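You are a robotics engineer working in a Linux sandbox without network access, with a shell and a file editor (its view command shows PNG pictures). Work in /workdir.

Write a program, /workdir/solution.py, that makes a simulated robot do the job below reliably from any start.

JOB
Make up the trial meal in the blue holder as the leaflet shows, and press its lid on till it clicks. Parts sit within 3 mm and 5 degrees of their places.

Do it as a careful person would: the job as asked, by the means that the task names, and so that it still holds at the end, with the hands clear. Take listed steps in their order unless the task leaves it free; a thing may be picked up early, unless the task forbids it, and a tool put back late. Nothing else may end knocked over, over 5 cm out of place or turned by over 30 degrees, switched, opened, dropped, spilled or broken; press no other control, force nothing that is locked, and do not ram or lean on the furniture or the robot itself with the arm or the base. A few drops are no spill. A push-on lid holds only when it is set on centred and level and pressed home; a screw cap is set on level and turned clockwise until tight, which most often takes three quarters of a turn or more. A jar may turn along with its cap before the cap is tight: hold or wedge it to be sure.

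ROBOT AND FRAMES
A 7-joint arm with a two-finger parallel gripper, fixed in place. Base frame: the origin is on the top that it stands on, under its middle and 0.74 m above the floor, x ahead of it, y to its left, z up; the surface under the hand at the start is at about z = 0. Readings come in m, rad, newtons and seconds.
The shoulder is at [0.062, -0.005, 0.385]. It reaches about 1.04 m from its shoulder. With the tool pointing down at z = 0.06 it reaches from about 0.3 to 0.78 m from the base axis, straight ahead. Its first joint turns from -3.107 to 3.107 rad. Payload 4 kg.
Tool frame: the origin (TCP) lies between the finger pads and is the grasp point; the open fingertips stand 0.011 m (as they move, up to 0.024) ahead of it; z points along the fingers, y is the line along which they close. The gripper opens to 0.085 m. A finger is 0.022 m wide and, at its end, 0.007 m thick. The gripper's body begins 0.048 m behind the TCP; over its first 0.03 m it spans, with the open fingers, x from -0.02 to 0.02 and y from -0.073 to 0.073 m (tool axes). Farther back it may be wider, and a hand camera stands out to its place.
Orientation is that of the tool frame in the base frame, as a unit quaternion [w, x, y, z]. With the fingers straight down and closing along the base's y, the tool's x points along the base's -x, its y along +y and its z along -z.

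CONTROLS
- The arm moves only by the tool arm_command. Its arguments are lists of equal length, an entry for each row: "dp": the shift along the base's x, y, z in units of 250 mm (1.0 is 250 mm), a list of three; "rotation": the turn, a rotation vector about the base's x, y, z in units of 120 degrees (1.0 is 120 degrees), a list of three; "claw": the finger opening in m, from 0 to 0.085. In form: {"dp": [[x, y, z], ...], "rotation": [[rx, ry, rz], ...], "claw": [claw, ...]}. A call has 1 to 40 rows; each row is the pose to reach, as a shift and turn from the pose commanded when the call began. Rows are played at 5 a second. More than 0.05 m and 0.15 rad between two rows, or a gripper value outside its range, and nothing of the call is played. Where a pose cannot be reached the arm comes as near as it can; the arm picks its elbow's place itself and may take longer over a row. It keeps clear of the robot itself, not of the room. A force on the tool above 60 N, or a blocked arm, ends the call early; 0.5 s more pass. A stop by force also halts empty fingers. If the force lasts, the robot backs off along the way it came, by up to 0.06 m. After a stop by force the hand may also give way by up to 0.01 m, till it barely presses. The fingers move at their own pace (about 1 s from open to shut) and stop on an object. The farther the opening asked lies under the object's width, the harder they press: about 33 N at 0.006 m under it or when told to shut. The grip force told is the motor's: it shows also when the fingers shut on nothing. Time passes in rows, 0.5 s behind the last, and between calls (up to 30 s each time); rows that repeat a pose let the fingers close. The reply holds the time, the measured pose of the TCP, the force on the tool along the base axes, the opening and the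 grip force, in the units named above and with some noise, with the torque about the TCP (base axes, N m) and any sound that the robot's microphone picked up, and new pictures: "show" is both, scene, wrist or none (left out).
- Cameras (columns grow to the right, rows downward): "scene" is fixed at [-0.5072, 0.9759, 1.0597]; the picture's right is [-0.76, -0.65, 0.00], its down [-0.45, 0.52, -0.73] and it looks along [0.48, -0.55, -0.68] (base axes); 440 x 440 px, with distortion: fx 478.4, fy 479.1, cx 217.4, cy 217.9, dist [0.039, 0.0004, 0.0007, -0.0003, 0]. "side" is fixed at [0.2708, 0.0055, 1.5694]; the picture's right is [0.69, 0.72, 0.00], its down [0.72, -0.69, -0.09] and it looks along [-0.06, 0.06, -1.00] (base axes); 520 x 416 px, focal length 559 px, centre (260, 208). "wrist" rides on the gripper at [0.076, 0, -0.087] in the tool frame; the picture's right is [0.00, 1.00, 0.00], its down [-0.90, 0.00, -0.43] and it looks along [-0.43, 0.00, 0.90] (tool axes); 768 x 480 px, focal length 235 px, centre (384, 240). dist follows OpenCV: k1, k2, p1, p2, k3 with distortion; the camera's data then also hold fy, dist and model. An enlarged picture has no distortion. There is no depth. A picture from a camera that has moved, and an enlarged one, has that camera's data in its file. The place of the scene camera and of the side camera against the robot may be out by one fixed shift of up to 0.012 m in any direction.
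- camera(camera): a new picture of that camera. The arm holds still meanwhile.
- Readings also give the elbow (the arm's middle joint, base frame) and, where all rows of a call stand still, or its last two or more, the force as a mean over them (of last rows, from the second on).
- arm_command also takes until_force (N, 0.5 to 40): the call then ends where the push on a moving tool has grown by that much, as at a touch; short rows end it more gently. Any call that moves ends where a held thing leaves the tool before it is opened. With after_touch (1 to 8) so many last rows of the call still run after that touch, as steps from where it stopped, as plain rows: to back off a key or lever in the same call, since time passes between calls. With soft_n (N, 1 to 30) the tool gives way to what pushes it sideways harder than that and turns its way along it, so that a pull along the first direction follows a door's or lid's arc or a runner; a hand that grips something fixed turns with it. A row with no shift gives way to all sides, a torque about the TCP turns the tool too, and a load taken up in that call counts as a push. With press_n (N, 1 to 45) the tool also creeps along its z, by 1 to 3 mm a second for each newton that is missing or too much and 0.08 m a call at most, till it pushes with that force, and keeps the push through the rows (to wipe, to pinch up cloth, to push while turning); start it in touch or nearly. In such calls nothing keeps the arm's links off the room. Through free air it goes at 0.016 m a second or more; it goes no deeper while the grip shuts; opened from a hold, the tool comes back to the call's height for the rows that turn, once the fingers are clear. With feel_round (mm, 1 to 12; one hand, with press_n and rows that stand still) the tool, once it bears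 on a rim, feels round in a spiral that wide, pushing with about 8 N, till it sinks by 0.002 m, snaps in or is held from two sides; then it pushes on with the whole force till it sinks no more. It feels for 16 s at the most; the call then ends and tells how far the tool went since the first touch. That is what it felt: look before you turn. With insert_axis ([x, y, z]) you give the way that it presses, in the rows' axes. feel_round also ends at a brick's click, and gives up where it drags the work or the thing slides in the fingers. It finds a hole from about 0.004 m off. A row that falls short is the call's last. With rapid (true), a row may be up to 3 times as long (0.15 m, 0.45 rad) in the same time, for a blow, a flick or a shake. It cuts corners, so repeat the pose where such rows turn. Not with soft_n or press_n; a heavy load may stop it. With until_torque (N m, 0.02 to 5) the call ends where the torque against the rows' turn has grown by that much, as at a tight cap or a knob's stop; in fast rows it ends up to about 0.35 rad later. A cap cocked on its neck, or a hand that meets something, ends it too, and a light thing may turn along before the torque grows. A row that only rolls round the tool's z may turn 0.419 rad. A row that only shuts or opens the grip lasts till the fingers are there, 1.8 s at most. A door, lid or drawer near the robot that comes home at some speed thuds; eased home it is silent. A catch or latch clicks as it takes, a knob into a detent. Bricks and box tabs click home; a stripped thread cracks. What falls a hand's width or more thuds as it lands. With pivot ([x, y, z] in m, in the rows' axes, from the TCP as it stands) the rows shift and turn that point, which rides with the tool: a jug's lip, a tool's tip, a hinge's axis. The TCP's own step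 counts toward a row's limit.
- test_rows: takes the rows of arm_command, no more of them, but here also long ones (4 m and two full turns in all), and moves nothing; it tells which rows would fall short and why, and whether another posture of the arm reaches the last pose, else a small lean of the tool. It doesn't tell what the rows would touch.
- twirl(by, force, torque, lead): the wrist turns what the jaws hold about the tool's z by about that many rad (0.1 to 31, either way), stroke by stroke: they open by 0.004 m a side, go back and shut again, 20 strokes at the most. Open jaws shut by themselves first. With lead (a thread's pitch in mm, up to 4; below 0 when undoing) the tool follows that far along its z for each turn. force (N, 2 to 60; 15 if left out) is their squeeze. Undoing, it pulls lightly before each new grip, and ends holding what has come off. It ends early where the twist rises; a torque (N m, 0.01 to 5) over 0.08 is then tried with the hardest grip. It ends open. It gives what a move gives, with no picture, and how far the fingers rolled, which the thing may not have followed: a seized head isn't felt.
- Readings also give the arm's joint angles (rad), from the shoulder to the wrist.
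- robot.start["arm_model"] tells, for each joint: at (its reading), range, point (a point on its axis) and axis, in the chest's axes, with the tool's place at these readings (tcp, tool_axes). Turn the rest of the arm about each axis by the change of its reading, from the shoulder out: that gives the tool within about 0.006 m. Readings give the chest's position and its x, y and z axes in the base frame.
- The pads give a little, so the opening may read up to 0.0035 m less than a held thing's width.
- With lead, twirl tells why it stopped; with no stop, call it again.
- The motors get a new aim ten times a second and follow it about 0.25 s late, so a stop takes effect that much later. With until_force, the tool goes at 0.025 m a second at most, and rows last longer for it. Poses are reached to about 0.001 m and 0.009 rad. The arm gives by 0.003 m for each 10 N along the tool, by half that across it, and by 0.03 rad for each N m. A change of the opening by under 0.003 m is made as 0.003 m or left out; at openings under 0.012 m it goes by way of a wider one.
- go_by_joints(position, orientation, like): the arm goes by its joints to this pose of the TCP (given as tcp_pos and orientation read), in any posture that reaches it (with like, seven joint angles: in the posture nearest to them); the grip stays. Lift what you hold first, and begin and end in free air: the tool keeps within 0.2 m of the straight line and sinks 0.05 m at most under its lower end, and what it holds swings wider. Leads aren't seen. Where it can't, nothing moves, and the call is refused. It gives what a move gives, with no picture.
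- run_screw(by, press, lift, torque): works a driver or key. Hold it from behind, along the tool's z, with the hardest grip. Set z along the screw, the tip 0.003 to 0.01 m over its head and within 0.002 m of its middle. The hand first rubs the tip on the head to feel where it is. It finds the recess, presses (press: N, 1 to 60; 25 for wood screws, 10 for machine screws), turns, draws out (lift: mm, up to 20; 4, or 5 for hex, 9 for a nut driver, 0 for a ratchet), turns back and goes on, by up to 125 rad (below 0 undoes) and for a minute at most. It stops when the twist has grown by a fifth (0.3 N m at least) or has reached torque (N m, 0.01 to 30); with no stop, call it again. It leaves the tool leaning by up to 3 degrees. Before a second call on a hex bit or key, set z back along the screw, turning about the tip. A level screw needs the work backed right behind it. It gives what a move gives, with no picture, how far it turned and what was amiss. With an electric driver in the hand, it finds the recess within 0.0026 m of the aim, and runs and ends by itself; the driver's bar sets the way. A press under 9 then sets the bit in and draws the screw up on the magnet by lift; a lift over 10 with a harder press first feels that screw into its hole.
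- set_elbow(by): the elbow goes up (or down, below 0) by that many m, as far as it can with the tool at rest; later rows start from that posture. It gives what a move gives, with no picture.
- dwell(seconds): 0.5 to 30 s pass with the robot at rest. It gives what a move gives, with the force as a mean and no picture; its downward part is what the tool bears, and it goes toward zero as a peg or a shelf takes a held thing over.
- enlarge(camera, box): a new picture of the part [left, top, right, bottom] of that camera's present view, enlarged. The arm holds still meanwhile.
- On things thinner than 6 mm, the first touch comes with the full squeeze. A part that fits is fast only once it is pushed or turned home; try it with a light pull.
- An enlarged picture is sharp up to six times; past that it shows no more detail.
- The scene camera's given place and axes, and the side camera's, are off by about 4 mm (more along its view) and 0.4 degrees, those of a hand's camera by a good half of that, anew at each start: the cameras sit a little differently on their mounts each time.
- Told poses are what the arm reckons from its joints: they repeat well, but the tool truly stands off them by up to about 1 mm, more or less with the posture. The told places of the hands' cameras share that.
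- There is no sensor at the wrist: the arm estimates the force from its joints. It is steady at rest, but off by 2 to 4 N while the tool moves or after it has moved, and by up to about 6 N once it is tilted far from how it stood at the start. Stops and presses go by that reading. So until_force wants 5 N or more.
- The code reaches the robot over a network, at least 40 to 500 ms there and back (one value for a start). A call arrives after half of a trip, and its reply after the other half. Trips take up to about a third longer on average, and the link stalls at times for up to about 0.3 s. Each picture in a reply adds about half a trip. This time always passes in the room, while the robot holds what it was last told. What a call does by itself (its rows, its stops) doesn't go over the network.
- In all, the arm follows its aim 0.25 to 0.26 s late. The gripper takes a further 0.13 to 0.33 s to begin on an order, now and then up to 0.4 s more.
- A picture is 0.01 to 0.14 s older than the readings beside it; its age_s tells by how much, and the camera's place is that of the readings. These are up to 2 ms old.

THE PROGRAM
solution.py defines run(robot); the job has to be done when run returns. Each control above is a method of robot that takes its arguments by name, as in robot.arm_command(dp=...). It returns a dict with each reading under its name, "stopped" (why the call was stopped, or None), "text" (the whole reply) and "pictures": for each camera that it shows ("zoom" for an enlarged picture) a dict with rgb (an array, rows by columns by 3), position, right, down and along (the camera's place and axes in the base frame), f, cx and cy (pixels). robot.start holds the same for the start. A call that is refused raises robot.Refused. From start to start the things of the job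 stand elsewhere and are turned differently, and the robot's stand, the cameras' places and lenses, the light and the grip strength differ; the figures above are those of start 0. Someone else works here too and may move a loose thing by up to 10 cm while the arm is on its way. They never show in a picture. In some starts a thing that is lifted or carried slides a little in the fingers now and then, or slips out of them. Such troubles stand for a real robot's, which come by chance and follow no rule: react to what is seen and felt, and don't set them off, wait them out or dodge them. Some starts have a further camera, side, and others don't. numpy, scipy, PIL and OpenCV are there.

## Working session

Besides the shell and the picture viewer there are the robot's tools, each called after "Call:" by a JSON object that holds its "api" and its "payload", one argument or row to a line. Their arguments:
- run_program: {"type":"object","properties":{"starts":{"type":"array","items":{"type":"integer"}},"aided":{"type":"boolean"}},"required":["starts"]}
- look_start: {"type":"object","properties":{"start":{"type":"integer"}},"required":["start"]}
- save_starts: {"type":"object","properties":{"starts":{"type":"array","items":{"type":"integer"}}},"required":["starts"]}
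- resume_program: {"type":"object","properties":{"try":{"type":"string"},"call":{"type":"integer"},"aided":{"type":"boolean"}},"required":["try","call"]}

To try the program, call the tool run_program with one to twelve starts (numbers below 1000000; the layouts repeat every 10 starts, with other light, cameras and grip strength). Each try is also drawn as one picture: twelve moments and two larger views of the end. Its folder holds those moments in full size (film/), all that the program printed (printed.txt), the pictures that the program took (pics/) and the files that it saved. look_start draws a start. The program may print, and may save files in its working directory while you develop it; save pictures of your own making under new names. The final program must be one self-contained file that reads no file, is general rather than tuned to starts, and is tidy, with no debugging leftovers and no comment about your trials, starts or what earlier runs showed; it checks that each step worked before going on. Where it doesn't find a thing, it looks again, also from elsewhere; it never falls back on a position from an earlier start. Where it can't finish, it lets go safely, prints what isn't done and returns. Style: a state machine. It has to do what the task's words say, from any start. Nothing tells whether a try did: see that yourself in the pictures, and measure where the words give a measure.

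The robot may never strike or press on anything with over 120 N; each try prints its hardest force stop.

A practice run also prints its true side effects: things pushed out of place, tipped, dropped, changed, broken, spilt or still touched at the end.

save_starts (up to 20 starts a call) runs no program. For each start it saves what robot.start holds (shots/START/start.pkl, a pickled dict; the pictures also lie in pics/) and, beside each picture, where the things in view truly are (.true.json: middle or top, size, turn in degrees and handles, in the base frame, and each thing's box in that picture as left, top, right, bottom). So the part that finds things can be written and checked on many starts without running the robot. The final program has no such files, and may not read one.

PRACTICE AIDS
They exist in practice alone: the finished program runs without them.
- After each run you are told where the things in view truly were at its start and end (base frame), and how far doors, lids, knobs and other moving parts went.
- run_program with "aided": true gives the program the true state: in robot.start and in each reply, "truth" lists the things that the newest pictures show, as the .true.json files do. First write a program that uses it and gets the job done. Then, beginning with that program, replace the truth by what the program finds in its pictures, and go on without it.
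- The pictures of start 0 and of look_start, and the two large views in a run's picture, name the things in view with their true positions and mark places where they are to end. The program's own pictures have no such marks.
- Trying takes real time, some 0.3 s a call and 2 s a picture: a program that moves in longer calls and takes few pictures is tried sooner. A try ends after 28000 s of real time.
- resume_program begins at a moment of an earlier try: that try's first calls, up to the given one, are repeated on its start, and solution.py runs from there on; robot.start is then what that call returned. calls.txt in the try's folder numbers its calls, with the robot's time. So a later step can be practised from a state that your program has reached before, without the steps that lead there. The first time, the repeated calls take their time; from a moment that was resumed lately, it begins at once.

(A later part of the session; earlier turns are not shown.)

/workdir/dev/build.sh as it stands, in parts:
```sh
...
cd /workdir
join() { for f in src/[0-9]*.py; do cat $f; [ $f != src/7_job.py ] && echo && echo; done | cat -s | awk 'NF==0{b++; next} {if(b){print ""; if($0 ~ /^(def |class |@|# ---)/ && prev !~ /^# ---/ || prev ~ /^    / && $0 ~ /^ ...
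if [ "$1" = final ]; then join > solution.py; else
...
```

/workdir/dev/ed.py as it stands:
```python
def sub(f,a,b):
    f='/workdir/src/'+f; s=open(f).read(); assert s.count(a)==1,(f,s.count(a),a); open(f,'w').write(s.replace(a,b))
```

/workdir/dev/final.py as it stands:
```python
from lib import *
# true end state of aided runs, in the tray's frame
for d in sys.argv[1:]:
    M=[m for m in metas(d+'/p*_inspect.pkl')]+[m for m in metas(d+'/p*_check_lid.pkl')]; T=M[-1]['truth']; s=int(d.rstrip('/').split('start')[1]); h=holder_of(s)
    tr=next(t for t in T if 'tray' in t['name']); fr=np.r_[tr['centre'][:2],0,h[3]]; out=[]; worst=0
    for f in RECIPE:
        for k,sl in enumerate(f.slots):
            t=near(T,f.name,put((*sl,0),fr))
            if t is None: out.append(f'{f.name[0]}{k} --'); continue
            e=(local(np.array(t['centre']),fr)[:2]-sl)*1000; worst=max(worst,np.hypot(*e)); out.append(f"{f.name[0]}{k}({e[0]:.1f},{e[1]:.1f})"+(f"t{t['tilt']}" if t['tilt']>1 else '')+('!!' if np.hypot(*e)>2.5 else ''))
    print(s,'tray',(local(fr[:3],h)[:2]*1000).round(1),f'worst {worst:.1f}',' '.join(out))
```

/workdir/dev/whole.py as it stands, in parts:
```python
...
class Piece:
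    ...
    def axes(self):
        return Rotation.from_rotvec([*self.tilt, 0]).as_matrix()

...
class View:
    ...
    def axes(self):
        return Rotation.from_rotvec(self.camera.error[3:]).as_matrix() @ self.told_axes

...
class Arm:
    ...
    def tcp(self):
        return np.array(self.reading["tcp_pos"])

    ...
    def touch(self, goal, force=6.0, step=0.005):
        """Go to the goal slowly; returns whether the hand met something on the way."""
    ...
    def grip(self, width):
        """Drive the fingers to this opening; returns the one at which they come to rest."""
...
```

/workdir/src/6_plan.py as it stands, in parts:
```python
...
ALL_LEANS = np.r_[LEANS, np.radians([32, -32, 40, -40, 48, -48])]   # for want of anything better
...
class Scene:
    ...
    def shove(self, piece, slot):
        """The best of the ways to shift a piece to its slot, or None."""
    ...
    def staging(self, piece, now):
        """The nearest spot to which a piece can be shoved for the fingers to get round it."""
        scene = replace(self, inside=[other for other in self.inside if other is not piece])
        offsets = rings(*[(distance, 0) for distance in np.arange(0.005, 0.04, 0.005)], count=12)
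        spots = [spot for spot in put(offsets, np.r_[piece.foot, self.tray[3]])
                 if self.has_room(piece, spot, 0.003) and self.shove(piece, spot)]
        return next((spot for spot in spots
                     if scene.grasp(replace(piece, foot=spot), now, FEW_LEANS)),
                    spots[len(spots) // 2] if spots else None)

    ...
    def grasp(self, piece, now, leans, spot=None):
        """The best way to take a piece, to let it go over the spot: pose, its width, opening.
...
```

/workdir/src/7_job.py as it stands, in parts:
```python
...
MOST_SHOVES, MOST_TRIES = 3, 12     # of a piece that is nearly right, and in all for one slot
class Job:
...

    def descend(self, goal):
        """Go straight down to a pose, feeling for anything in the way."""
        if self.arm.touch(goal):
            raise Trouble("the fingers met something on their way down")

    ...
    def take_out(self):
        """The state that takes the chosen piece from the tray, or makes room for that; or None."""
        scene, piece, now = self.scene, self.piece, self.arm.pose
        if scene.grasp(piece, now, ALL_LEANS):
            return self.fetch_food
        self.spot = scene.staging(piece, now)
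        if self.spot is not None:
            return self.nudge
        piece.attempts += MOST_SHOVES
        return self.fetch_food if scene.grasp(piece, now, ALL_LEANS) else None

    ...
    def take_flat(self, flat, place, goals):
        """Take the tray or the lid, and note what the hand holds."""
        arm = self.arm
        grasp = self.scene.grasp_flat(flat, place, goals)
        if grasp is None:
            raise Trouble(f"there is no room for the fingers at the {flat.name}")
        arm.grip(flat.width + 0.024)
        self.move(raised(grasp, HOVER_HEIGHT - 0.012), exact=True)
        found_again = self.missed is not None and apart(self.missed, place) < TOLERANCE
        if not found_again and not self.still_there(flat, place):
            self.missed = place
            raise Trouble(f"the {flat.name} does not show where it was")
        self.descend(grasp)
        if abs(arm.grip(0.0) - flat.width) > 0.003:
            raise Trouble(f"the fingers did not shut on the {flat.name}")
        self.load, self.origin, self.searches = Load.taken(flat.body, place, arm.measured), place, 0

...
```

```bash
cd /workdir; grep -n -E "STATE|TROUBLE|identify|inside" runs/039_start111/log.txt | sed -n '95,200p' | cut -c1-220
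```

```text
656:1033.2 TROUBLE place_food SIMULATED slip
657:1033.2 STATE recover ('rice portion', array([ 0.0878, -0.5095,  0.    ]))
659:1034.7 STATE survey ('rice portion', array([ 0.0878, -0.5095,  0.    ]))
691:1085.8 STATE inspect ('rice portion', array([ 0.0878, -0.5095,  0.    ]))
695:1096.1  inside 11 m0[-0.8, 0.1] m1[0.3, 1.0] m2[-0.1, 0.0] m3[0.3, 0.2] m4[0.7, 0.9] m5[0.5, -0.3] g0[0.8, -0.1] g1[1.2, -0.7] g2[0.0, -0.6] r0[1.7, -1.5] r1[-6.2, 1.9]
696:1096.1 STATE examine ('rice portion', array([ 0.3141, -0.0666,  0.012 ]))
705:1113.2    identify 5 rice portion z 33 tilt 30 score 0.97 | truth rice portion tilt 29 err [-0. -1.  0.] uv [21.5, 28.2]
707:1113.2 STATE nudge ('rice portion', array([ 0.3157, -0.0651,  0.0211]))
717:1141.8 STATE inspect ('rice portion', array([ 0.3157, -0.0651,  0.0211]))
721:1144.6  inside 11 m0[-0.7, 0.3] m1[0.3, 0.4] m2[1.0, 0.0] m3[0.5, 0.4] m4[0.4, 0.6] m5[0.5, -0.3] g0[0.8, -0.2] g1[1.2, -0.6] g2[0.0, -0.5] r0[1.6, -1.5] r1[-3.2, 1.3]
722:1144.6 STATE examine ('rice portion', array([ 0.3115, -0.0682,  0.012 ]))
731:1161.7    identify 5 rice portion z 32 tilt 27 score 0.97 | truth rice portion tilt 27 err [-1. -1.  0.] uv [24.4, 28.3]
733:1161.7 STATE nudge ('rice portion', array([ 0.3134, -0.0665,  0.0204]))
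747:1193.6 STATE inspect ('rice portion', array([ 0.3134, -0.0665,  0.0204]))
751:1196.4  inside 11 m0[-0.9, 0.3] m1[0.1, 0.8] m2[0.7, 0.1] m3[0.2, 0.4] m4[0.6, 0.8] m5[0.4, -0.2] g0[0.8, -0.1] g1[1.0, -0.6] g2[-0.0, -0.5] r0[1.5, -1.5] r1[-0.5, -1.1]
752:1196.4 STATE examine ('rice portion', array([ 0.308 , -0.0684,  0.012 ]))
761:1214.5    identify 5 rice portion z 32 tilt 22 score 0.98 | truth rice portion tilt 24 err [-0. -1.  0.] uv [27.2, 25.4]
763:1214.5 STATE nudge ('rice portion', array([ 0.3097, -0.0667,  0.0201]))
773:1242.1 STATE inspect ('rice portion', array([ 0.3097, -0.0667,  0.0201]))
777:1244.9  inside 11 m0[-1.0, 0.0] m1[-0.0, 0.8] m2[0.5, -0.0] m3[0.2, 0.2] m4[0.4, 0.6] m5[0.2, -0.4] g0[0.6, -0.3] g1[0.8, -0.7] g2[-0.2, -0.7] r0[1.4, -1.6] r1[-0.4, -4.1]
778:1244.9 STATE examine ('rice portion', array([ 0.3058, -0.0661,  0.012 ]))
787:1263.9    identify 5 rice portion z 32 tilt 22 score 0.98 | truth rice portion tilt 24 err [-0. -0. -0.] uv [27.2, 22.6]
789:1263.9 STATE fetch_food ('rice portion', array([ 0.3077, -0.0645,  0.0198]))
798:1283.2 TROUBLE fetch_food the fingers met something on their way down
799:1283.2 STATE recover ('rice portion', array([ 0.3077, -0.0645,  0.0198]))
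801:1285.0 STATE survey ('rice portion', array([ 0.3077, -0.0645,  0.0198]))
835:1338.5 STATE inspect ('rice portion', array([ 0.3077, -0.0645,  0.0198]))
839:1348.4  inside 11 m0[-1.1, -0.0] m1[-0.0, 0.6] m2[0.5, -0.1] m3[0.1, 0.2] m4[0.2, 0.4] m5[0.2, -0.2] g0[0.6, -0.1] g1[1.0, -0.8] g2[-0.2, -0.7] r0[1.4, -1.7] r1[-0.3, -4.0]
840:1348.4 STATE examine ('rice portion', array([ 0.3057, -0.0662,  0.012 ]))
849:1367.3    identify 5 rice portion z 32 tilt 23 score 0.97 | truth rice portion tilt 24 err [-0. -1.  0.] uv [27.2, 22.6]
851:1367.3 STATE fetch_food ('rice portion', array([ 0.3078, -0.0645,  0.02  ]))
860:1385.9 TROUBLE fetch_food the fingers met something on their way down
861:1385.9 STATE recover ('rice portion', array([ 0.3078, -0.0645,  0.02  ]))
863:1387.7 STATE survey ('rice portion', array([ 0.3078, -0.0645,  0.02  ]))
896:1442.2 STATE inspect ('rice portion', array([ 0.3078, -0.0645,  0.02  ]))
900:1451.5  inside 11 m0[-0.7, 0.4] m1[0.1, 0.5] m2[0.5, -0.0] m3[0.2, 0.2] m4[0.6, 0.7] m5[0.3, -0.3] g0[0.7, -0.2] g1[1.0, -0.7] g2[-0.1, -0.6] r0[1.4, -1.5] r1[-0.5, -3.9]
901:1451.5 STATE examine ('rice portion', array([ 0.3059, -0.0663,  0.012 ]))
910:1470.3    identify 5 rice portion z 32 tilt 23 score 0.98 | truth rice portion tilt 24 err [-0. -1.  0.] uv [27.2, 22.6]
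912:1470.3 STATE fetch_food ('rice portion', array([ 0.308 , -0.0646,  0.0201]))
917:1488.5 TROUBLE fetch_food the fingers met something on their way down
918:1488.5 STATE recover ('rice portion', array([ 0.308 , -0.0646,  0.0201]))
920:1490.2 STATE survey ('rice portion', array([ 0.308 , -0.0646,  0.0201]))
953:1542.0 STATE inspect ('rice portion', array([ 0.308 , -0.0646,  0.0201]))
957:1551.3  inside 11 m0[-0.8, 0.4] m1[0.0, 0.6] m2[0.5, 0.1] m3[0.1, 0.2] m4[0.4, 0.8] m5[0.2, -0.3] g0[0.7, 0.2] g1[0.8, -0.5] g2[-0.2, -0.5] r0[1.2, -1.3] r1[-0.6, -3.8]
958:1551.3 STATE examine ('rice portion', array([ 0.3063, -0.0662,  0.012 ]))
967:1570.1    identify 5 rice portion z 32 tilt 24 score 0.98 | truth rice portion tilt 24 err [-1. -1.  0.] uv [26.5, 23.3]
969:1570.1 STATE fetch_food ('rice portion', array([ 0.3082, -0.0647,  0.0201]))
973:1582.0 TROUBLE fetch_food the fingers met something on their way down
974:1582.0 STATE recover ('rice portion', array([ 0.3082, -0.0647,  0.0201]))
976:1583.7 STATE survey ('rice portion', array([ 0.3082, -0.0647,  0.0201]))
1009:1637.6 STATE inspect ('rice portion', array([ 0.3082, -0.0647,  0.0201]))
1013:1646.7  inside 11 m0[-1.3, 0.1] m1[-0.2, 1.0] m2[0.4, -0.1] m3[-0.1, 0.1] m4[0.2, 0.6] m5[0.1, -0.4] g0[0.5, -0.0] g1[0.8, -0.7] g2[-0.4, -0.6] r0[1.3, -1.7] r1[-0.7, -3.7]
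1014:1646.7 STATE examine ('rice portion', array([ 0.3063, -0.0662,  0.012 ]))
1023:1665.5    identify 5 rice portion z 32 tilt 24 score 0.98 | truth rice portion tilt 24 err [-1. -1.  0.] uv [26.5, 23.3]
1025:1665.5 STATE fetch_food ('rice portion', array([ 0.3082, -0.0646,  0.0203]))
1030:1683.6 TROUBLE fetch_food the fingers met something on their way down
1031:1683.6 STATE recover ('rice portion', array([ 0.3082, -0.0646,  0.0203]))
1033:1685.3 STATE survey ('rice portion', array([ 0.3082, -0.0646,  0.0203]))
1065:1737.3 STATE inspect ('rice portion', array([ 0.3082, -0.0646,  0.0203]))
1069:1746.3  inside 11 m0[-1.1, -0.0] m1[0.0, 0.8] m2[0.6, -0.0] m3[0.1, 0.1] m4[0.4, 0.5] m5[0.3, -0.4] g0[0.8, 0.1] g1[1.0, -0.6] g2[-0.2, -0.6] r0[1.3, -1.5] r1[-0.7, -3.7]
1070:1746.3 STATE examine ('rice portion', array([ 0.3062, -0.0662,  0.012 ]))
1079:1765.2    identify 5 rice portion z 32 tilt 23 score 0.97 | truth rice portion tilt 24 err [-1. -1.  0.] uv [26.5, 23.3]
1081:1765.2 STATE fetch_food ('rice portion', array([ 0.3083, -0.0647,  0.0205]))
1086:1783.7 TROUBLE fetch_food the fingers met something on their way down
1087:1783.7 STATE recover ('rice portion', array([ 0.3083, -0.0647,  0.0205]))
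1089:1785.4 STATE survey ('rice portion', array([ 0.3083, -0.0647,  0.0205]))
1122:1839.9 STATE inspect ('rice portion', array([ 0.3083, -0.0647,  0.0205]))
1126:1849.1  inside 11 m0[-1.1, 0.3] m1[0.0, 0.7] m2[0.5, 0.1] m3[0.1, 0.2] m4[0.4, 0.7] m5[0.2, -0.2] g0[0.8, 0.2] g1[0.9, -0.5] g2[-0.2, -0.4] r0[1.3, -1.3] r1[-0.6, -3.6]
1127:1849.1 STATE examine ('rice portion', array([ 0.3064, -0.0666,  0.012 ]))
1136:1868.1    identify 5 rice portion z 32 tilt 24 score 0.97 | truth rice portion tilt 24 err [-1. -1.  0.] uv [26.5, 23.3]
1138:1868.1 STATE fetch_food ('rice portion', array([ 0.3084, -0.0648,  0.0202]))
1146:1886.0 TROUBLE fetch_food the fingers met something on their way down
1147:1886.0 STATE recover ('rice portion', array([ 0.3084, -0.0648,  0.0202]))
1149:1887.8 STATE survey ('rice portion', array([ 0.3084, -0.0648,  0.0202]))
1182:1942.2 STATE inspect ('rice portion', array([ 0.3084, -0.0648,  0.0202]))
1186:1951.5  inside 11 m0[-1.2, 0.2] m1[-0.3, 0.8] m2[0.3, 0.2] m3[-0.1, 0.2] m4[0.1, 0.5] m5[0.1, -0.2] g0[0.5, 0.1] g1[0.7, -0.6] g2[-0.4, -0.5] r0[1.1, -1.5] r1[-0.9, -3.6]
1187:1951.5 STATE examine ('rice portion', array([ 0.3066, -0.0661,  0.012 ]))
1196:1970.7    identify 5 rice portion z 32 tilt 24 score 0.98 | truth rice portion tilt 25 err [-0. -1.  0.] uv [26.5, 23.3]
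1198:1970.7 STATE fetch_food ('rice portion', array([ 0.3087, -0.0649,  0.0203]))
1205:1993.4 TROUBLE fetch_food the fingers met something on their way down
1206:1993.4 STATE recover ('rice portion', array([ 0.3087, -0.0649,  0.0203]))
1208:1995.2 STATE survey ('rice portion', array([ 0.3087, -0.0649,  0.0203]))
1242:2052.8 STATE inspect ('rice portion', array([ 0.3087, -0.0649,  0.0203]))
1246:2061.8  inside 11 m0[-0.8, 0.5] m1[-0.0, 0.6] m2[0.4, 0.1] m3[0.1, 0.3] m4[0.6, 0.9] m5[0.2, -0.3] g0[0.6, 0.2] g1[0.9, -0.5] g2[-0.3, -0.3] r0[1.3, -1.5] r1[-0.8, -3.5]
1247:2061.8 STATE examine ('rice portion', array([ 0.3066, -0.0663,  0.012 ]))
1256:2080.6    identify 5 rice portion z 32 tilt 24 score 0.97 | truth rice portion tilt 25 err [-0. -1.  0.] uv [26.5, 23.3]
1258:2080.6 STATE fetch_food ('rice portion', array([ 0.3088, -0.0649,  0.0202]))
1265:2101.2 TROUBLE fetch_food the fingers met something on their way down
1266:2101.2 STATE recover ('rice portion', array([ 0.3088, -0.0649,  0.0202]))
1268:2102.9 STATE survey ('rice portion', array([ 0.3088, -0.0649,  0.0202]))
1300:2154.1 STATE inspect ('rice portion', array([ 0.3088, -0.0649,  0.0202]))
1304:2163.2  inside 11 m0[-1.0, 0.3] m1[0.1, 0.7] m2[0.5, 0.2] m3[0.1, 0.3] m4[0.2, 0.7] m5[0.3, -0.1] g0[0.8, 0.3] g1[1.1, -0.5] g2[-0.2, -0.3] r0[1.4, -1.5] r1[-1.1, -3.1]
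1305:2163.2 STATE examine ('rice portion', array([ 0.307 , -0.0666,  0.012 ]))
1314:2182.0    identify 5 rice portion z 32 tilt 25 score 0.97 | truth rice portion tilt 25 err [-1. -1.  0.] uv [25.8, 24.0]
1316:2182.0 STATE fetch_food ('rice portion', array([ 0.309 , -0.0648,  0.0202]))
1322:2196.7 TROUBLE fetch_food the fingers met something on their way down
1323:2196.7 STATE recover ('rice portion', array([ 0.309 , -0.0648,  0.0202]))
1325:2198.4 STATE survey ('rice portion', array([ 0.309 , -0.0648,  0.0202]))
1358:2252.4 STATE inspect ('rice portion', array([ 0.309 , -0.0648,  0.0202]))
1362:2261.4  inside 11 m0[-1.2, 0.3] m1[-0.1, 1.0] m2[0.4, 0.2] m3[0.0, 0.5] m4[0.4, 1.2] m5[0.2, -0.1] g0[0.7, 0.4] g1[0.8, -0.3] g2[-0.3, -0.2] r0[1.1, -1.2] r1[-1.5, -3.2]
1363:2261.4 STATE examine ('rice portion', array([ 0.3074, -0.0661,  0.012 ]))
1372:2280.2    identify 5 rice portion z 32 tilt 25 score 0.98 | truth rice portion tilt 25 err [-1. -1.  0.] uv [25.8, 24.0]
1374:2280.2 STATE fetch_food ('rice portion', array([ 0.3095, -0.0646,  0.0205]))
1381:2300.7 TROUBLE fetch_food the fingers met something on their way down
1382:2300.7 STATE recover ('rice portion', array([ 0.3095, -0.0646,  0.0205]))
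1384:2302.5 STATE survey ('rice portion', array([ 0.3095, -0.0646,  0.0205]))
```

```bash
cd /workdir; python3 dev/final.py runs/039_start11[238] runs/039_start12[04] 2>&1 | cut -c1-260
```

```text
112 tray [1. 1.] worst 1.2 m0(0.3,-1.0) m1(0.3,-1.0) m2(-0.3,0.0) m3(0.0,-1.0)t105 m4(0.0,0.0) m5(-0.3,0.0) g0(0.3,0.0) g1(0.7,-0.0) g2(1.0,0.0) r0(-0.0,0.2) r1(-1.0,-0.2) p0(1.0,-0.7) p1(0.0,0.7) p2(-1.0,-0.0)t180
113 tray [ 1. -1.] worst 2.7 m0(0.3,0.0) m1(-0.7,1.0) m2(-0.3,1.0) m3(0.0,0.0) m4(0.0,1.0)t75 m5(-1.3,1.0) g0(0.3,0.0) g1(0.7,1.0) g2(0.0,2.0) r0(-0.0,1.2) r1(0.0,0.8) p0(2.0,0.3) p1(0.0,2.7)!! p2(1.0,1.0)
118 tray [-1. -1.] worst 2.6 m0(0.3,2.0) m1(0.3,0.0) m2(-0.3,1.0) m3(-0.0,0.0) m4(1.0,0.0) m5(1.7,0.0) g0(1.3,2.0) g1(1.7,2.0)!! g2(1.0,2.0) r0(1.0,0.2) r1(0.0,-0.2) p0(-0.0,-0.7) p1(0.0,0.7)t180 p2(1.0,2.0)
120 tray [ 1. -0.] worst 1.6 m0(0.3,0.0) m1(0.3,-1.0) m2(-0.3,-1.0) m3(-1.0,-1.0) m4(-1.0,-1.0) m5(-1.3,0.0) g0(0.3,-1.0) g1(-1.3,-1.0) g2(-1.0,-1.0) r0(-0.0,-0.8)t180 r1(-1.0,-0.2) p0(0.0,-0.7) p1(-1.0,-1.3) p2(-1.0,-0.0)
124 tray [0. 0.] worst 2.4 m0(0.3,0.0) m1(0.3,-1.0) m2(-1.3,2.0) m3(-0.0,2.0) m4(1.0,1.0)t105 m5(0.7,-1.0) g0(1.3,0.0) g1(-0.3,-1.0) g2(1.0,-1.0) r0(-0.0,0.2)t180 r1(0.0,-0.2) p0(-0.0,-0.7) p1(1.0,-0.3) p2(-0.0,-1.0)t180
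```

```bash
cd /workdir; cat dev/final.py; for s in 112 113 118 120 124; do echo == $s; grep -E " tray \[| inside " runs/039_start$s/log.txt | tail -2 | cut -c1-330; done
```

```text
from lib import *
# true end state of aided runs, in the tray's frame
for d in sys.argv[1:]:
    M=[m for m in metas(d+'/p*_inspect.pkl')]+[m for m in metas(d+'/p*_check_lid.pkl')]; T=M[-1]['truth']; s=int(d.rstrip('/').split('start')[1]); h=holder_of(s)
    tr=next(t for t in T if 'tray' in t['name']); fr=np.r_[tr['centre'][:2],0,h[3]]; out=[]; worst=0
    for f in RECIPE:
        for k,sl in enumerate(f.slots):
            t=near(T,f.name,put((*sl,0),fr))
            if t is None: out.append(f'{f.name[0]}{k} --'); continue
            e=(local(np.array(t['centre']),fr)[:2]-sl)*1000; worst=max(worst,np.hypot(*e)); out.append(f"{f.name[0]}{k}({e[0]:.1f},{e[1]:.1f})"+(f"t{t['tilt']}" if t['tilt']>1 else '')+('!!' if np.hypot(*e)>2.5 else ''))
    print(s,'tray',(local(fr[:3],h)[:2]*1000).round(1),f'worst {worst:.1f}',' '.join(out))
== 112
1208.1  tray [0.6 1. ] 0.0 err [0.5 0.7] z 0.008 tilt 0 yaw -90.0
1208.1  inside 14 m0[0.2, -0.2] m1[0.7, -0.2] m2[0.2, 0.6] m3[0.2, -0.9] m4[-0.3, 0.1] m5[0.1, 0.1] g0[1.1, 0.1] g1[1.0, 0.4] g2[1.4, 0.3] r0[0.8, 0.3] r1[-0.4, -0.1] p0[1.1, -0.0] p1[0.6, 0.3] p2[0.1, 0.5]
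== 113
1478.5  tray [ 0.1 -1. ] -0.0 err [ 0.4 -0.6] z 0.008 tilt 0 yaw -90.0
1478.5  inside 14 m0[0.4, -0.5] m1[-0.3, 0.7] m2[-0.1, 0.9] m3[0.1, 0.1] m4[-0.6, 0.1] m5[-0.7, 0.4] g0[0.6, -0.7] g1[0.7, -0.0] g2[0.5, 0.9] r0[0.3, -0.1] r1[0.3, 0.3] p0[1.8, 0.1] p1[0.1, 1.0] p2[0.6, 0.9]
== 118
1481.0  tray [-0.2 -0.9] -0.0 err [-0.5 -0.1] z 0.008 tilt 0 yaw -90.0
1481.0  inside 14 m0[-0.4, 1.5] m1[0.1, -0.1] m2[-0.3, 1.3] m3[-0.1, -0.5] m4[0.1, -0.6] m5[0.5, -1.3] g0[0.8, 1.0] g1[0.8, 1.0] g2[-0.1, 1.2] r0[0.3, -0.6] r1[-0.2, -0.7] p0[-0.6, -1.6] p1[-0.4, -0.3] p2[0.6, 1.0]
== 120
1555.1  tray [0.7 1. ] 0.0 err [-0.4  0.2] z 0.008 tilt 0 yaw -90.0
1555.1  inside 14 m0[0.9, 0.3] m1[1.0, -0.3] m2[0.8, 0.6] m3[0.2, 0.1] m4[-0.3, -0.4] m5[-0.2, -0.8] g0[0.5, -0.8] g1[-0.1, -0.8] g2[-0.6, -0.8] r0[0.6, -0.2] r1[0.0, 0.3] p0[0.8, -0.7] p1[-0.1, -0.8] p2[0.3, 0.5]
== 124
1738.8  tray [ 0.4 -0.3] 0.3 err [-0.2 -0.4] z 0.008 tilt 0 yaw -90.0
1738.8  inside 14 m0[0.1, 0.7] m1[-0.5, 0.2] m2[-0.7, 1.9] m3[0.1, 1.8] m4[0.6, 1.8] m5[0.1, -0.7] g0[0.3, 0.8] g1[-0.6, -0.6] g2[0.1, -0.4] r0[0.3, -0.1] r1[0.4, 0.1] p0[-0.9, -1.0] p1[0.1, -0.4] p2[-0.6, -1.0]
```

```bash
cd /workdir; cat src/3_vision.py src/4_find.py
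```

```text
# ------------------------------------------------------------------------------------- vision

CAMERA_AT = np.array([0.0757, 0.0, -0.087])
CAMERA_AXES = np.array([[0, 1, 0], [-0.9027, 0, -0.4302], [-0.4302, 0, 0.9027]])
CAMERA_FOCAL, CAMERA_SIZE = 235.2, np.array([768, 480])
FINGERTIPS = np.array([0.0096, 0.0, 0.0237])    # front edge of the shut fingers, in tool axes
FINGER_ROW = 265    # the fingers show only below this row of the hand camera's picture


class Camera:
    """What is known of the hand camera: its error of mounting and its colour cast."""

    def __init__(self, start):
        told = np.array(start["pictures"]["wrist"]["position"])
        self.shift = told - start["tcp_pos"] - rotation_of(start) @ CAMERA_AT
        self.error = np.zeros(6)
        self.white = np.ones(3, np.float32)


class View:
    """A picture of the hand camera, with the means to go between it and the room."""

    def __init__(self, picture, camera):
        self.camera, self.rgb = camera, np.asarray(picture["rgb"], np.uint8)
        self.focal, self.centre = picture["f"], np.array([picture["cx"], picture["cy"]])
        self.told_axes = Rotation.from_matrix(
            [picture["right"], picture["down"], picture["along"]]).as_matrix()
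        self.told_eye = np.array(picture["position"]) - camera.shift
        self.tool_axes = self.told_axes.T @ CAMERA_AXES
        self.tcp = self.told_eye - self.tool_axes @ CAMERA_AT

    @property
    def eye(self):
        return self.told_eye + self.camera.error[:3] @ self.told_axes

    @property
    def axes(self):
        return Rotation.from_rotvec(self.camera.error[3:]).as_matrix() @ self.told_axes

    def pixels(self, points):
        ahead = (points - self.eye) @ self.axes.T
        return self.centre + self.focal * ahead[..., :2] / ahead[..., 2:].clip(1e-3)

    @lru_cache(maxsize=8)
    def signal(self, name):
        """A picture in which one kind of surface is high, whatever the light."""
        white = self.camera.white
        balanced = np.minimum(self.rgb / white, 250 / white.max())
        r, g, b = cv2.split(cv2.GaussianBlur(balanced, (0, 0), 0.8))
        total, most = r + g + b + 30, np.maximum(np.maximum(r, g), b)
        return {
            "red": lambda: ((r - np.maximum(g, b)) - (g - b).clip(0) / 4).clip(0) / total,
            "green": lambda: (g - np.maximum(r, b)).clip(0) / total.clip(250),
            "blue": lambda: np.minimum(b - g, 2 * (g - r)).clip(0) / total,
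            "cream": lambda: 3 * ((np.minimum(r, g) - b) / total).clip(-0.01, 0.03),
            "tint": lambda: (3 * most + 30) / total - 1,
            "light": lambda: np.log(np.minimum(np.minimum(r, g), b) + 20),
            "line": lambda: np.log(total),
            "grain": lambda: grain_of(np.log(total + 30)),
            "colour": lambda: np.log(cv2.merge([r, g, b]) + 20),
            "dark": lambda: 1 - (most + 2 * (b - r - 8).clip(0)).clip(45, 255) / 255,
        }[name]()

    def read(self, name, pixels):
        """A signal at these pixels; NaN outside the picture."""
        at = (pixels - 0.5).clip(-9, 9999).astype(np.float32).reshape(-1, pixels.shape[-2], 2)
        values = cv2.remap(self.signal(name), at, None, cv2.INTER_LINEAR,
                           borderMode=cv2.BORDER_CONSTANT, borderValue=(np.nan,) * 3)
        return values.reshape(pixels.shape[:-1] + values.shape[2:])

    def sample(self, name, points):
        return self.read(name, self.pixels(points))


class Outline:
    """The edge points found in a view near the silhouette of a convex body."""

    def __init__(self, view, body, signal, reach, usable=None):
        self.view = view
        self.scale = view.focal / ((body.mean(0) - view.eye) @ view.axes[2])
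        seen = view.pixels(body)
        hull = cv2.convexHull(seen.astype(np.float32), returnPoints=False)[:, 0]
        lengths = np.linalg.norm(seen[np.roll(hull, -1)] - seen[hull], axis=1)
        stations = (np.arange(120) + 0.5) / 120 * lengths.sum()
        side = np.searchsorted(lengths.cumsum(), stations)
        share = 1 - (lengths.cumsum()[side] - stations) / lengths[side]
        self.first, self.second = hull[side], np.roll(hull, -1)[side]
        points = body[self.first] + share[:, None] * (body[self.second] - body[self.first])
        along, outward = self.directions(seen)

        steps = np.linspace(-reach, reach, 49) * self.scale
        band = np.linspace(-0.5, 0.5, 5) * min(lengths.sum() / 120, 0.005 * self.scale)
        comb = (view.pixels(points)[:, None, None] + band[:, None, None] * along[:, None, None]
                + steps[:, None] * outward[:, None, None])
        profile = np.atleast_3d(view.read(signal, comb).mean(1))
        keep = np.isfinite(profile).all((1, 2)) & (True if usable is None else usable(points))
        millimetre = 0.001 * self.scale / (steps[1] - steps[0])
        fall = -ndimage.gaussian_filter1d(np.nan_to_num(profile), max(1.0, 0.4 * millimetre),
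                                          axis=1, order=1, mode="nearest")
        fall = (np.abs(fall) if signal == "colour" else fall).sum(2)
        if signal == "line":    # clear plastic shows as a band that may be light or dark
            fall = ndimage.gaussian_filter1d(np.sqrt(np.abs(fall)), 2 * millimetre, mode="constant")
        rows, peak = np.arange(len(fall)), fall.argmax(1).clip(1, len(steps) - 2)
        before, at, after = (fall[rows, peak + k] for k in (-1, 0, 1))
        fine = (0.5 * (before - after) / np.minimum(before - 2 * at + after, -1e-9)).clip(-1, 1)
        found = comb[rows, 2, peak] + (fine * (steps[1] - steps[0]))[:, None] * outward
        self.sought = keep.sum()
        keep &= at > 0.2 * np.median(at[keep] if keep.any() else at).clip(1e-5)
        self.found, self.first, self.second = found[keep], self.first[keep], self.second[keep]

    def directions(self, seen):
        along = seen[self.second] - seen[self.first]
        along /= np.linalg.norm(along, axis=1, keepdims=True) + 1e-9
        return along, np.stack([along[:, 1], -along[:, 0]], 1)

    def misfit(self, body):
        """How far outside the body's silhouette each edge point lies."""
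        seen = self.view.pixels(body)
        return ((self.found - seen[self.first]) * self.directions(seen)[1]).sum(1) / self.scale


def fit_body(views, shape, guess, stages, rough=0.0005, prior=None, usable=None):
    """Fit the parameters of shape(parameters) to its silhouettes in the views.

    Each stage seeks the edges anew, in a signal and within a reach.  prior(parameters) may give
    further misfits, in standard deviations.  Returns the parameters and the share of the
    silhouettes that lies on edges.
    """
    values = np.array(guess, float)

    def misfits(trial):
        body = shape(trial)
        return np.concatenate([outline.misfit(body) / rough for outline in outlines]
                              + [prior(trial) if prior else [], (trial - guess) / 0.02])

    for signal, reach in stages:
        outlines = [Outline(view, shape(values), signal, reach, usable) for view in views]
        count = sum(len(outline.found) for outline in outlines)
        if count < 15:
            return values, 0.0
        for tolerance in np.geomspace(max(1.0, reach / rough), 1.0, 6):
            now = misfits(values)
            slopes = np.array([misfits(values + step) - now
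                               for step in np.eye(len(values)) * 1e-5]).T / 1e-5
            weights = np.ones(len(now))
            weights[:count] = 1 / (1 + (now[:count] / (2 * tolerance)) ** 2)
            values = values - np.linalg.lstsq(slopes * weights[:, None], now * weights)[0]
    body = shape(values)
    return values, np.mean([(np.abs(outline.misfit(body)) < 2.5 * rough).sum()
                            / max(outline.sought, 15) for outline in outlines])


class Plan:
    """Views laid on one level grid, as a map of a part of the table."""

    def __init__(self, views, place, half, cell, blinds=()):
        u, v = (np.arange(-h, h + cell / 2, cell) for h in half)
        self.points = put(np.stack(np.broadcast_arrays(u, v[:, None], 0.0), -1), place)
        self.views, self.place, self.half, self.cell = views, place, np.array(half), cell
        self.pixels = []
        for view in views:
            pixels = view.pixels(self.points).astype(np.float32)
            for blind in blinds:
                shadow = self.cells(view.eye + (blind - view.eye) * (
                    (view.eye[2] - place[2]) / (view.eye[2] - blind[:, 2:]).clip(0.02)))
                mask = np.zeros(pixels.shape[:2], np.uint8)
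                cv2.fillConvexPoly(mask, cv2.convexHull(shadow.astype(np.int32)), 1)
                pixels[mask > 0] = -9
            self.pixels.append(pixels)

    def cells(self, points):
        return (local(points, self.place)[..., :2] + self.half) / self.cell

    def layers(self, name):
        return np.array([view.read(name, pixels) for view, pixels in zip(self.views, self.pixels)])

    def map(self, name):
        return median(self.layers(name))

    def rectangle(self, mask):
        """Middle, sides and turn in degrees of the least rectangle round the cells of a mask."""
        return cv2.minAreaRect(self.points[mask][:, :2].astype(np.float32))

    def spots(self, layer, radius):
        """How much a disc at each cell stands over nearly all of its surroundings."""
        size = radius / self.cell
        smooth = ndimage.uniform_filter(np.nan_to_num(layer), max(1, round(size / 3)))
        smooth[np.isnan(layer)] = np.nan

        def round_about(distance, count):
            shifts = rings((distance, 0), count=count)
            return np.sort([cv2.warpAffine(smooth, np.array([[1, 0, x], [0, 1, y]]),
                                           smooth.shape[::-1], flags=cv2.INTER_NEAREST,
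                                           borderValue=np.nan) for x, y, _ in shifts], axis=0)

        inside, outside = round_about(0.6 * size, 8), round_about(1.55 * size, 12)
        return inside[1:].mean(0) * 0.5 + inside[1] * 0.5 - outside[8]


def grain_of(picture):
    """High where a picture is covered with thin dark lines, as rice is from close by."""
    lines = cv2.morphologyEx(picture, cv2.MORPH_BLACKHAT, np.ones((5, 5)))
    lines = cv2.GaussianBlur(lines.clip(0, 0.06), (0, 0), 2).clip(0.006, 0.022)
    for operation, size in ((cv2.MORPH_CLOSE, 15), (cv2.MORPH_OPEN, 21)):
        lines = cv2.morphologyEx(lines, operation,
                                 cv2.getStructuringElement(cv2.MORPH_ELLIPSE, (size, size)))
    return 8 * (lines - 0.006)


def median(layers):
    """Median over the first axis that passes over NaN, and is NaN where all are."""
    ordered, count = np.sort(layers, axis=0), np.isfinite(layers).sum(0, keepdims=True)
    middle = [np.take_along_axis(ordered, k.clip(0), 0)[0] for k in ((count - 1) // 2, count // 2)]
    return (middle[0] + middle[1]) / 2


def rotation_of(reading):
    return Rotation.from_quat(np.roll(reading["orientation"], -1)).as_matrix()


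# ------------------------------------------------------------------------------ finding things

def white_of(views):
    """The camera's colour cast, from the nearly grey surfaces in the views."""
    rgb = np.concatenate([view.rgb[::6, ::6].reshape(-1, 3) for view in views])
    rgb = rgb[(rgb.min(1) > 50) & (rgb.max(1) < 235) & (rgb.min(1) > 0.7 * rgb.max(1))]
    return np.median(rgb / rgb.mean(1, keepdims=True), axis=0).astype(np.float32)


def find_slab(plan, mask, body):
    """Place of the patch of the mask that is most like the body seen from above, or None."""
    mask = cv2.morphologyEx(mask.astype(np.uint8), cv2.MORPH_OPEN, np.ones((3, 3)))
    count, labels, stats, _ = cv2.connectedComponentsWithStats(mask)
    size, best = 2 * body[:, :2].max(0), (0.07, None)
    for label in range(1, count):
        if stats[label, cv2.CC_STAT_AREA] * plan.cell ** 2 > 0.4 * size.prod():
            (x, y), (a, b), degrees = plan.rectangle(labels == label)
            miss = np.abs([max(a, b), min(a, b)] - size).sum()
            if miss < best[0]:
                best = (miss, np.array([x, y, 0, np.radians(degrees + 90 * (b > a))]))
    return best[1]


def fit_flat(views, flat, place, reaches):
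    """Refine x, y and yaw of a level thing; returns its place and how well it fits."""
    def place_at(values):
        return np.array([values[0], values[1], place[2], values[2] * 10])

    values, fit = fit_body(views, lambda trial: put(flat.body, place_at(trial)),
                           [place[0], place[1], place[3] / 10],
                           [(flat.signal, reach) for reach in reaches], flat.rough)
    return place_at(values), fit


def rim_shows(view, flat, place, usable):
    """Whether an edge runs along each side of a flat thing's rim, as far as it is in sight."""
    rim = flat.body[-4:]
    for a, b in zip(rim, np.roll(rim, 1, 0)):
        across = np.outer(np.linspace(-0.008, 0.008, 33), np.cross(b - a, UP) / apart(a, b))
        points = put(np.linspace(a, b, 44)[2:-2, None] + across, place)
        profiles = np.where(usable(points), view.sample("line", points), np.nan)
        profiles = profiles.reshape(8, 5, -1).mean(1)
        fine = profiles - ndimage.gaussian_filter1d(profiles, 3, mode="nearest")
        contrasts = np.ptp(fine[:, 6:-6], axis=1)
        if (contrasts < 0.025).sum() > 0.6 * np.isfinite(contrasts).sum():
            return False
    return True


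def find_fingertips(view):
    """The pixel at which the slit between the shut fingers meets their front edge."""
    picture = cv2.GaussianBlur(np.log(view.rgb + 20.0), (0, 0), 1.5)
    x, y = view.pixels(view.tcp + view.tool_axes @ FINGERTIPS).astype(int)
    pad = int(0.04 * view.focal)
    slit = np.median(picture[y + 2 * pad:y + 3 * pad, x - 2 * pad:x + 2 * pad].sum(2), axis=0)
    x += ndimage.gaussian_filter1d(slit, pad / 8, order=2, mode="nearest").argmax() - 2 * pad
    steps = np.abs(np.diff(picture[y - 2 * pad:y + 2 * pad, x - pad:x + pad], axis=0)).sum(2)
    return np.array([x + 0.5, y + np.percentile(steps, 25, axis=1).argmax() - 2 * pad + 1])


def fit_holder(views, fingers, place):
    """The holder's place and how well it fits; sets the camera's error of mounting with it."""
    camera, seen = fingers.camera, find_fingertips(fingers)

    def shape(values):
        camera.error = values[3:] * [1, 1, 1, 2, 2, 2]
        return put(HOLDER, [values[0], values[1], 0, values[2] * 10])

    def prior(values):
        tips = fingers.pixels(fingers.tcp + fingers.tool_axes @ FINGERTIPS)
        return np.r_[values[3:] / 0.0025, 3 * (tips - seen)]

    values, fit = fit_body(views, shape, np.r_[place[:2], place[3] / 10, np.zeros(6)],
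                           [("blue", reach) for reach in (0.018, 0.008, 0.003, 0.002)], prior=prior)
    return np.array([values[0], values[1], 0, values[2] * 10]), fit


def leaflet_face(place, margin=0.0):
    """Corners of the leaflet's board, whose place is the middle of its lower edge."""
    slope = np.array([0, np.sin(LEAFLET_LEAN), np.cos(LEAFLET_LEAN)])
    side = np.array([LEAFLET_WIDTH / 2 + margin, 0, 0])
    return put([i * side + k * slope for i in (-1, 1)
                for k in (-margin, LEAFLET_LENGTH + margin)], place)


def find_leaflet(views, holder):
    """Place of the leaning board behind the holder, from its print seen in stereo, or None."""
    plan = Plan(views, np.r_[put((0, 0.33, 0.13), holder), holder[3]], (0.45, 0.3), 0.0012)
    sift, marks = cv2.SIFT_create(), []
    for view, layer in zip(views, plan.layers("line")):
        grey = np.nan_to_num(np.exp(layer) / 3.2).astype(np.uint8)
        keys, looks = sift.detectAndCompute(grey, None)
        if len(keys) > 1:
            columns, rows = np.round([key.pt for key in keys]).astype(int).T
            marks.append((view.eye, plan.points[rows, columns] - view.eye, looks))
    cloud = [np.empty((0, 3))]
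    for (eye_a, rays_a, looks_a), (eye_b, rays_b, looks_b) in itertools.combinations(marks, 2):
        pairs = [(m.queryIdx, m.trainIdx) for m, n in cv2.BFMatcher().knnMatch(looks_a, looks_b, 2)
                 if m.distance < 0.85 * n.distance]
        if pairs:
            a, b = rays_a[np.array(pairs)[:, 0]], rays_b[np.array(pairs)[:, 1]]
            normal = np.cross(a, b)
            square = (normal ** 2).sum(1) + 1e-12
            met = eye_a + a * ((np.cross(eye_b - eye_a, b) * normal).sum(1) / square)[:, None]
            gap = np.abs(normal @ (eye_b - eye_a)) / np.sqrt(square)
            cloud.append(met[(gap < 0.004) & (met[:, 2] > 0.02) & (met[:, 2] < 0.28)])
    cloud, support, place = np.concatenate(cloud), 11, None
    for yaw in holder[3] + np.radians(np.arange(-45, 46)):
        u, v, z = (cloud @ turn(yaw)).T
        v = v - z * np.tan(LEAFLET_LEAN)
        counts = np.diff(np.searchsorted(np.sort(v), v[:, None] + [-0.005, 0.005]))[:, 0]
        if counts.max(initial=0) > support:
            on_board = np.abs(v - v[counts.argmax()]) < 0.005
            support = on_board.sum()
            middle = np.percentile(u[on_board], [6, 94]).mean()
            place = np.r_[turn(yaw) @ [middle, np.median(v[on_board]), 0], yaw]
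    if place is None:
        return None
    # The board's side edges lie where its white falls off to the table on both sides.
    offsets = np.arange(-0.12, 0.12, 0.002)
    heights = np.linspace(0.01, 0.12, 12)[:, None] * [0, np.tan(LEAFLET_LEAN), 1]

    def strip(u):
        points = put(heights + (offsets + u)[:, None, None] * [1, 0, 0], place)
        return np.array([view.sample("light", points) for view in views])

    steps = [median(np.moveaxis(strip(side * (LEAFLET_WIDTH / 2 - 0.004))
                                - strip(side * (LEAFLET_WIDTH / 2 + 0.004)), 1, -1
                                ).reshape(-1, len(offsets))) for side in (-1, 1)]
    match = ndimage.gaussian_filter1d(np.nan_to_num(steps).clip(-0.2, 0.2).sum(0), 1)
    return np.r_[put((offsets[match.argmax()], 0, 0), place), place[3]]


def tray_way_round(views, place):
    """The tray's place with its yaw turned so that the dividers lie where they show."""
    def edges(yaw):
        total = 0.0
        for (u0, u1), (v0, v1) in DIVIDERS[1:]:
            lengthwise = u1 - u0 > v1 - v0
            along = np.linspace(-0.035, 0.035, 30)[:, None, None] * [lengthwise, not lengthwise, 0]
            across = np.linspace(-0.004, 0.004, 17)[:, None] * [not lengthwise, lengthwise, 0]
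            points = put(along + across + [(u0 + u1) / 2, (v0 + v1) / 2, DIVIDER_TOP - 0.001],
                         np.r_[place[:3], yaw])
            for view in views:
                total += np.nansum(np.abs(median(np.diff(view.sample("line", points)))))
        return total

    return np.r_[place[:3], max(place[3], wrap(place[3] + np.pi), key=edges)]


def plain_table(plan):
    return (plan.map("tint") < 0.15) & (plan.map("dark") < 0.8)


def find_lid(plan):
    """Place of the faint rectangle of the lid's rim on the plain parts of a plan, or None."""
    layers, plain = plan.layers("line"), plain_table(plan)
    half, best = (LID[:, :2].max(0) - 0.001) / plan.cell, (0.0, None)
    slopes = [np.gradient(layers, axis=axis) for axis in (2, 1)]
    tensor = np.dstack([np.nan_to_num(median(a * b / (slopes[0] ** 2 + slopes[1] ** 2 + 2e-4)))
                        for a, b in itertools.combinations_with_replacement(slopes, 2)])
    tensor = cv2.GaussianBlur(tensor, (0, 0), 0.002 / plan.cell)
    side = int(np.hypot(*plain.shape))
    stack = np.float32(np.dstack([tensor[..., 0] - tensor[..., 2], 2 * tensor[..., 1], plain]))
    for yaw in np.radians(np.arange(0, 180, 2.0)):
        back = np.c_[turn(yaw)[:2, :2], plan.half / plan.cell - turn(yaw)[:2, :2].sum(1) * side / 2]
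        turned = cv2.warpAffine(stack, back, (side, side), flags=cv2.WARP_INVERSE_MAP + 1)
        cos, sin = np.float32([np.cos(2 * yaw), np.sin(2 * yaw)])
        crosswise = turned[..., 0] * cos + turned[..., 1] * sin
        length, width = (1.9 * half).astype(int)
        ends, sides = cv2.blur(crosswise, (1, width)), cv2.blur(-crosswise, (length, 1))
        four = ([np.roll(ends, round(k * half[0]), 1) for k in (-1, 1)]
                + [np.roll(sides, round(k * half[1]), 0) for k in (-1, 1)])
        score = np.prod(np.clip(four, 0.003, None), axis=0) ** 0.25
        score *= cv2.blur(turned[..., 2], (length, width)) > 0.8
        row, column = np.unravel_index(score.argmax(), score.shape)
        if score.max() > best[0]:
            x, y, _ = put(np.r_[back @ [column, row, 1] * plan.cell - plan.half, 0], plan.place)
            best = (score.max(), np.array([x, y, 0, plan.place[3] + yaw]))
    return best[1]


def find_mats(plan):
    """The strongly coloured boards that parts lie on, as obstacles."""
    coloured = (plan.map("tint") > 0.25) & ~(plan.map("blue") > 0.06)
    coloured = cv2.morphologyEx(coloured.astype(np.uint8), cv2.MORPH_CLOSE, np.ones((3, 3)))
    wider_than_food = np.ones((round(0.04 / plan.cell),) * 2)
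    count, labels = cv2.connectedComponents(
        cv2.morphologyEx(coloured, cv2.MORPH_OPEN, wider_than_food))
    mats = []
    for label in range(1, count):
        (x, y), (a, b), degrees = plan.rectangle(labels == label)
        if 0.09 < min(a, b) and max(a, b) < 0.32:
            mats.append(Solid((x, y, 0), (a / 2, b / 2, MAT_TOP + 0.001),
                              turn(np.radians(degrees)), 0.003))
    return mats


def peaks_of(plan, scores, least):
    """Pieces at the peaks of each food's map of scores, the plainest first."""
    peaks, pieces = [], []
    for food, score in scores.items():
        score = cv2.GaussianBlur(np.nan_to_num(score), (0, 0), 0.002 / plan.cell)
        highest = ndimage.maximum_filter(score, round(food.radius / plan.cell))
        peaks += [Piece(food, plan.points[row, column] * [1, 1, 0], score[row, column])
                  for row, column in np.argwhere((score == highest) & (score > least))]
    for peak in sorted(peaks, key=lambda peak: -peak.score):
        if all(apart(peak.foot, other.foot) > 0.7 * (peak.food.radius + other.food.radius)
               for other in pieces):
            pieces.append(peak)
            top = peak.foot + UP * plan.place[2]
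            if peak.food is MEATBALL and redness(plan.views, top) > 0.345:
                peak.food = GRAVY
    return pieces


def redness(views, point):
    """How strong the colour round a point is; gravy's is stronger than meat's."""
    ring = rings((0.004, 0), (0.008, 0), (0.011, 0), count=12) + point
    r, g, b = np.concatenate([np.exp(view.sample("colour", ring)) - 20 for view in views]).T
    return np.nanpercentile(np.r_[(r - b) / (r + g + b + 1), 0], 90)


def find_pieces(plan, close):
    """The portions of food that lie on the table.  From afar, rice shows only as a pale spot."""
    scores = {food: plan.spots(plan.map(food.signal), food.radius)
              for food in (MEATBALL, PEAS) + (RICE,) * close}
    pieces = peaks_of(plan, scores, 0.03)
    if not close:
        pale = peaks_of(plan, {RICE: plan.spots(plan.map("cream"), 0.9 * RICE.radius)}, 0.015)
        pieces += [hint for hint in pale if all(apart(hint.foot, p.foot) > 0.03 for p in pieces)]
    return pieces


def find_contents(views, tray):
    """The portions of food that lie in or on the tray, close as they may be to one another."""
    def within(points, margin):
        return (np.abs(local(points, tray)[..., :2]) < np.add(TRAY_INSIDE, margin)).all(-1)

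    plan = Plan(views, raised(tray, 0.022), np.add(TRAY_INSIDE, 0.035), 0.001)
    dark, red = plan.map("dark"), plan.map("red") > 0.06
    green = ndimage.binary_fill_holes((plan.map("green") > 0.02) & (dark < 0.81))
    limit = np.where(plan.map("grain") > 0.03, 0.7, 0.42 * within(plan.points, 0.012))
    pale = (dark < limit) & ~red & ~green & ~(plan.map("blue") > 0.06)
    scores = {}
    for food, mask in ((MEATBALL, red), (PEAS, green), (RICE, pale)):
        size = round(2 * food.radius / plan.cell) | 1
        disc = cv2.getStructuringElement(cv2.MORPH_ELLIPSE, (size, size))
        scores[food] = cv2.filter2D(mask / disc.sum(), -1, disc * 1.0,
                                    borderType=cv2.BORDER_CONSTANT)
    scores[RICE] *= 1.15    # on its edge, it covers less than the others do
    return [piece for piece in peaks_of(plan, scores, 0.65) if within(piece.foot, 0.016)]


def recognise(pieces, known):
    """The pieces, with what is known of those that lay in the same places before."""
    for piece, old in itertools.product(pieces, known):
        if apart(old.foot, piece.foot) < 0.012 and old.food.signal == piece.food.signal:
            piece.food, piece.sure, piece.attempts = old.food, old.sure, old.attempts
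    return pieces


def shows(view, piece):
    """Whether the colour or the grain of a piece shows where it should lie."""
    food = piece.food
    points = rings((0.35 * food.radius, 0), (0.7 * food.radius, 0), count=16)
    values = view.sample(food.signal, points + piece.foot + UP * 0.7 * food.height)
    return (values > 0.06).mean() > 0.3


def stages_for(signal):
    return [(signal, 0.009), (signal, 0.004), ("colour", 0.002)]


def fit_piece(views, piece, stages, free=2):
    """A piece fitted to its silhouettes in x and y (2), in z too (3), or in its tilt too (5)."""
    guess = np.r_[piece.foot, np.divide(piece.tilt, 50)]

    def piece_at(values, score=1.0):
        values = np.r_[values, guess[free:]]
        return Piece(piece.food, values[:3], score, values[3:] * 50)

    return piece_at(*fit_body(views, lambda values: piece_at(values).body, guess[:free], stages,
                              prior=lambda values: (values[3:] - guess[3:free]) / 0.004))


def locate(views, food, feet, levels, stages):
    """How a portion lies near one of the feet: flat on one of the levels, unless clearly not."""
    def best(feet, tilts, free):
        return max((fit_piece(views, Piece(food, foot, tilt=tilt), stages, free)
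                    for foot in feet for tilt in tilts),
                   key=lambda fit: fit.score + 0.04 * fit.axes[2, 2])

    def either_way(tilt):
        """Both ways up for a pellet; the other portions are alike at top and bottom."""
        angle = np.hypot(*tilt)
        ways = [tilt, tilt * (1 - np.pi / angle) if angle else np.array([np.pi, 0])]
        return ways if food is GRAVY else [ways[int(angle > np.pi / 2)]]

    loose = best(feet, [np.zeros(2)], 3)
    flat = best([np.r_[loose.foot[:2], z] for z in levels], either_way(loose.tilt), 2)
    if food is not MEATBALL:
        askew = best(feet, np.r_[rings((0.6, 0), count=6), rings((1.5, 0), count=8)[:4]][:, :2], 5)
        askew = best([askew.foot], either_way(askew.tilt), 5)
        loose = askew if abs(askew.axes[2, 2]) < 0.985 else loose
    lifted = loose.foot[2] > flat.foot[2] + 0.0035
    return loose if loose.score > flat.score + (0.03 if lifted else 0.09) else flat


def identify(views, piece, feet, levels, stages):
    """What a piece is, by its shape and colour, and how it lies."""
    def merit(fit):
        return fit.score + 3 * (0.36 - redness(views, fit.middle)) * (fit.food is MEATBALL)

    return max((locate(views, food, feet, levels, stages) for food in RECIPE if piece.may_be(food)),
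               key=merit)
```

```bash
cd /workdir; rm -rf src_v5; cp -r src src_v5; cd dev; python3 - <<'E'
from ed import sub
sub('6_plan.py', '''        """The nearest spot to which a piece can be shoved for the fingers to get round it."""
        scene = replace''', '''        """Where to shove a piece: off what it leans on, or to where the fingers get round it."""
        axis = piece.axes[:, 2] * np.sign(piece.axes[2, 2])
        downhill = piece.foot + axis * [0.022, 0.022, 0]
        if 0.7 < axis[2] < 0.99 and piece.attempts % 2 == 0 and self.shove(piece, downhill):
            return downhill
        scene = replace''')
sub('7_job.py', '''    def descend(self, goal):
        """Go straight down to a pose, feeling for anything in the way."""
        if self.arm.touch(goal):
''', '''    def descend(self, goal, short=0.0):
        """Go straight down to a pose, or at most so far short of it, feeling for what is there."""
        if self.arm.touch(goal) and self.arm.tcp[2] > goal[2] + short:
''')
sub('7_job.py', '''        self.descend(grasp)
        arm.grip(width - food.squeeze)''', '''        self.descend(grasp, 0.005 * (not on_table and piece.attempts > MOST_SHOVES))
        arm.grip(width - food.squeeze)''')
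sub('7_job.py', '''        if scene.grasp(piece, now, ALL_LEANS):
            return self.fetch_food
        self.spot = scene.staging(piece, now)''', '''        just_failed = piece.attempts > MOST_SHOVES and piece.attempts % 2 == 0
        if not just_failed and scene.grasp(piece, now, ALL_LEANS):
            return self.fetch_food
        self.spot = scene.staging(piece, now)''')
E
cd ..; dev/build.sh dev/stress1.py
```

```text
2087 solution.py
```

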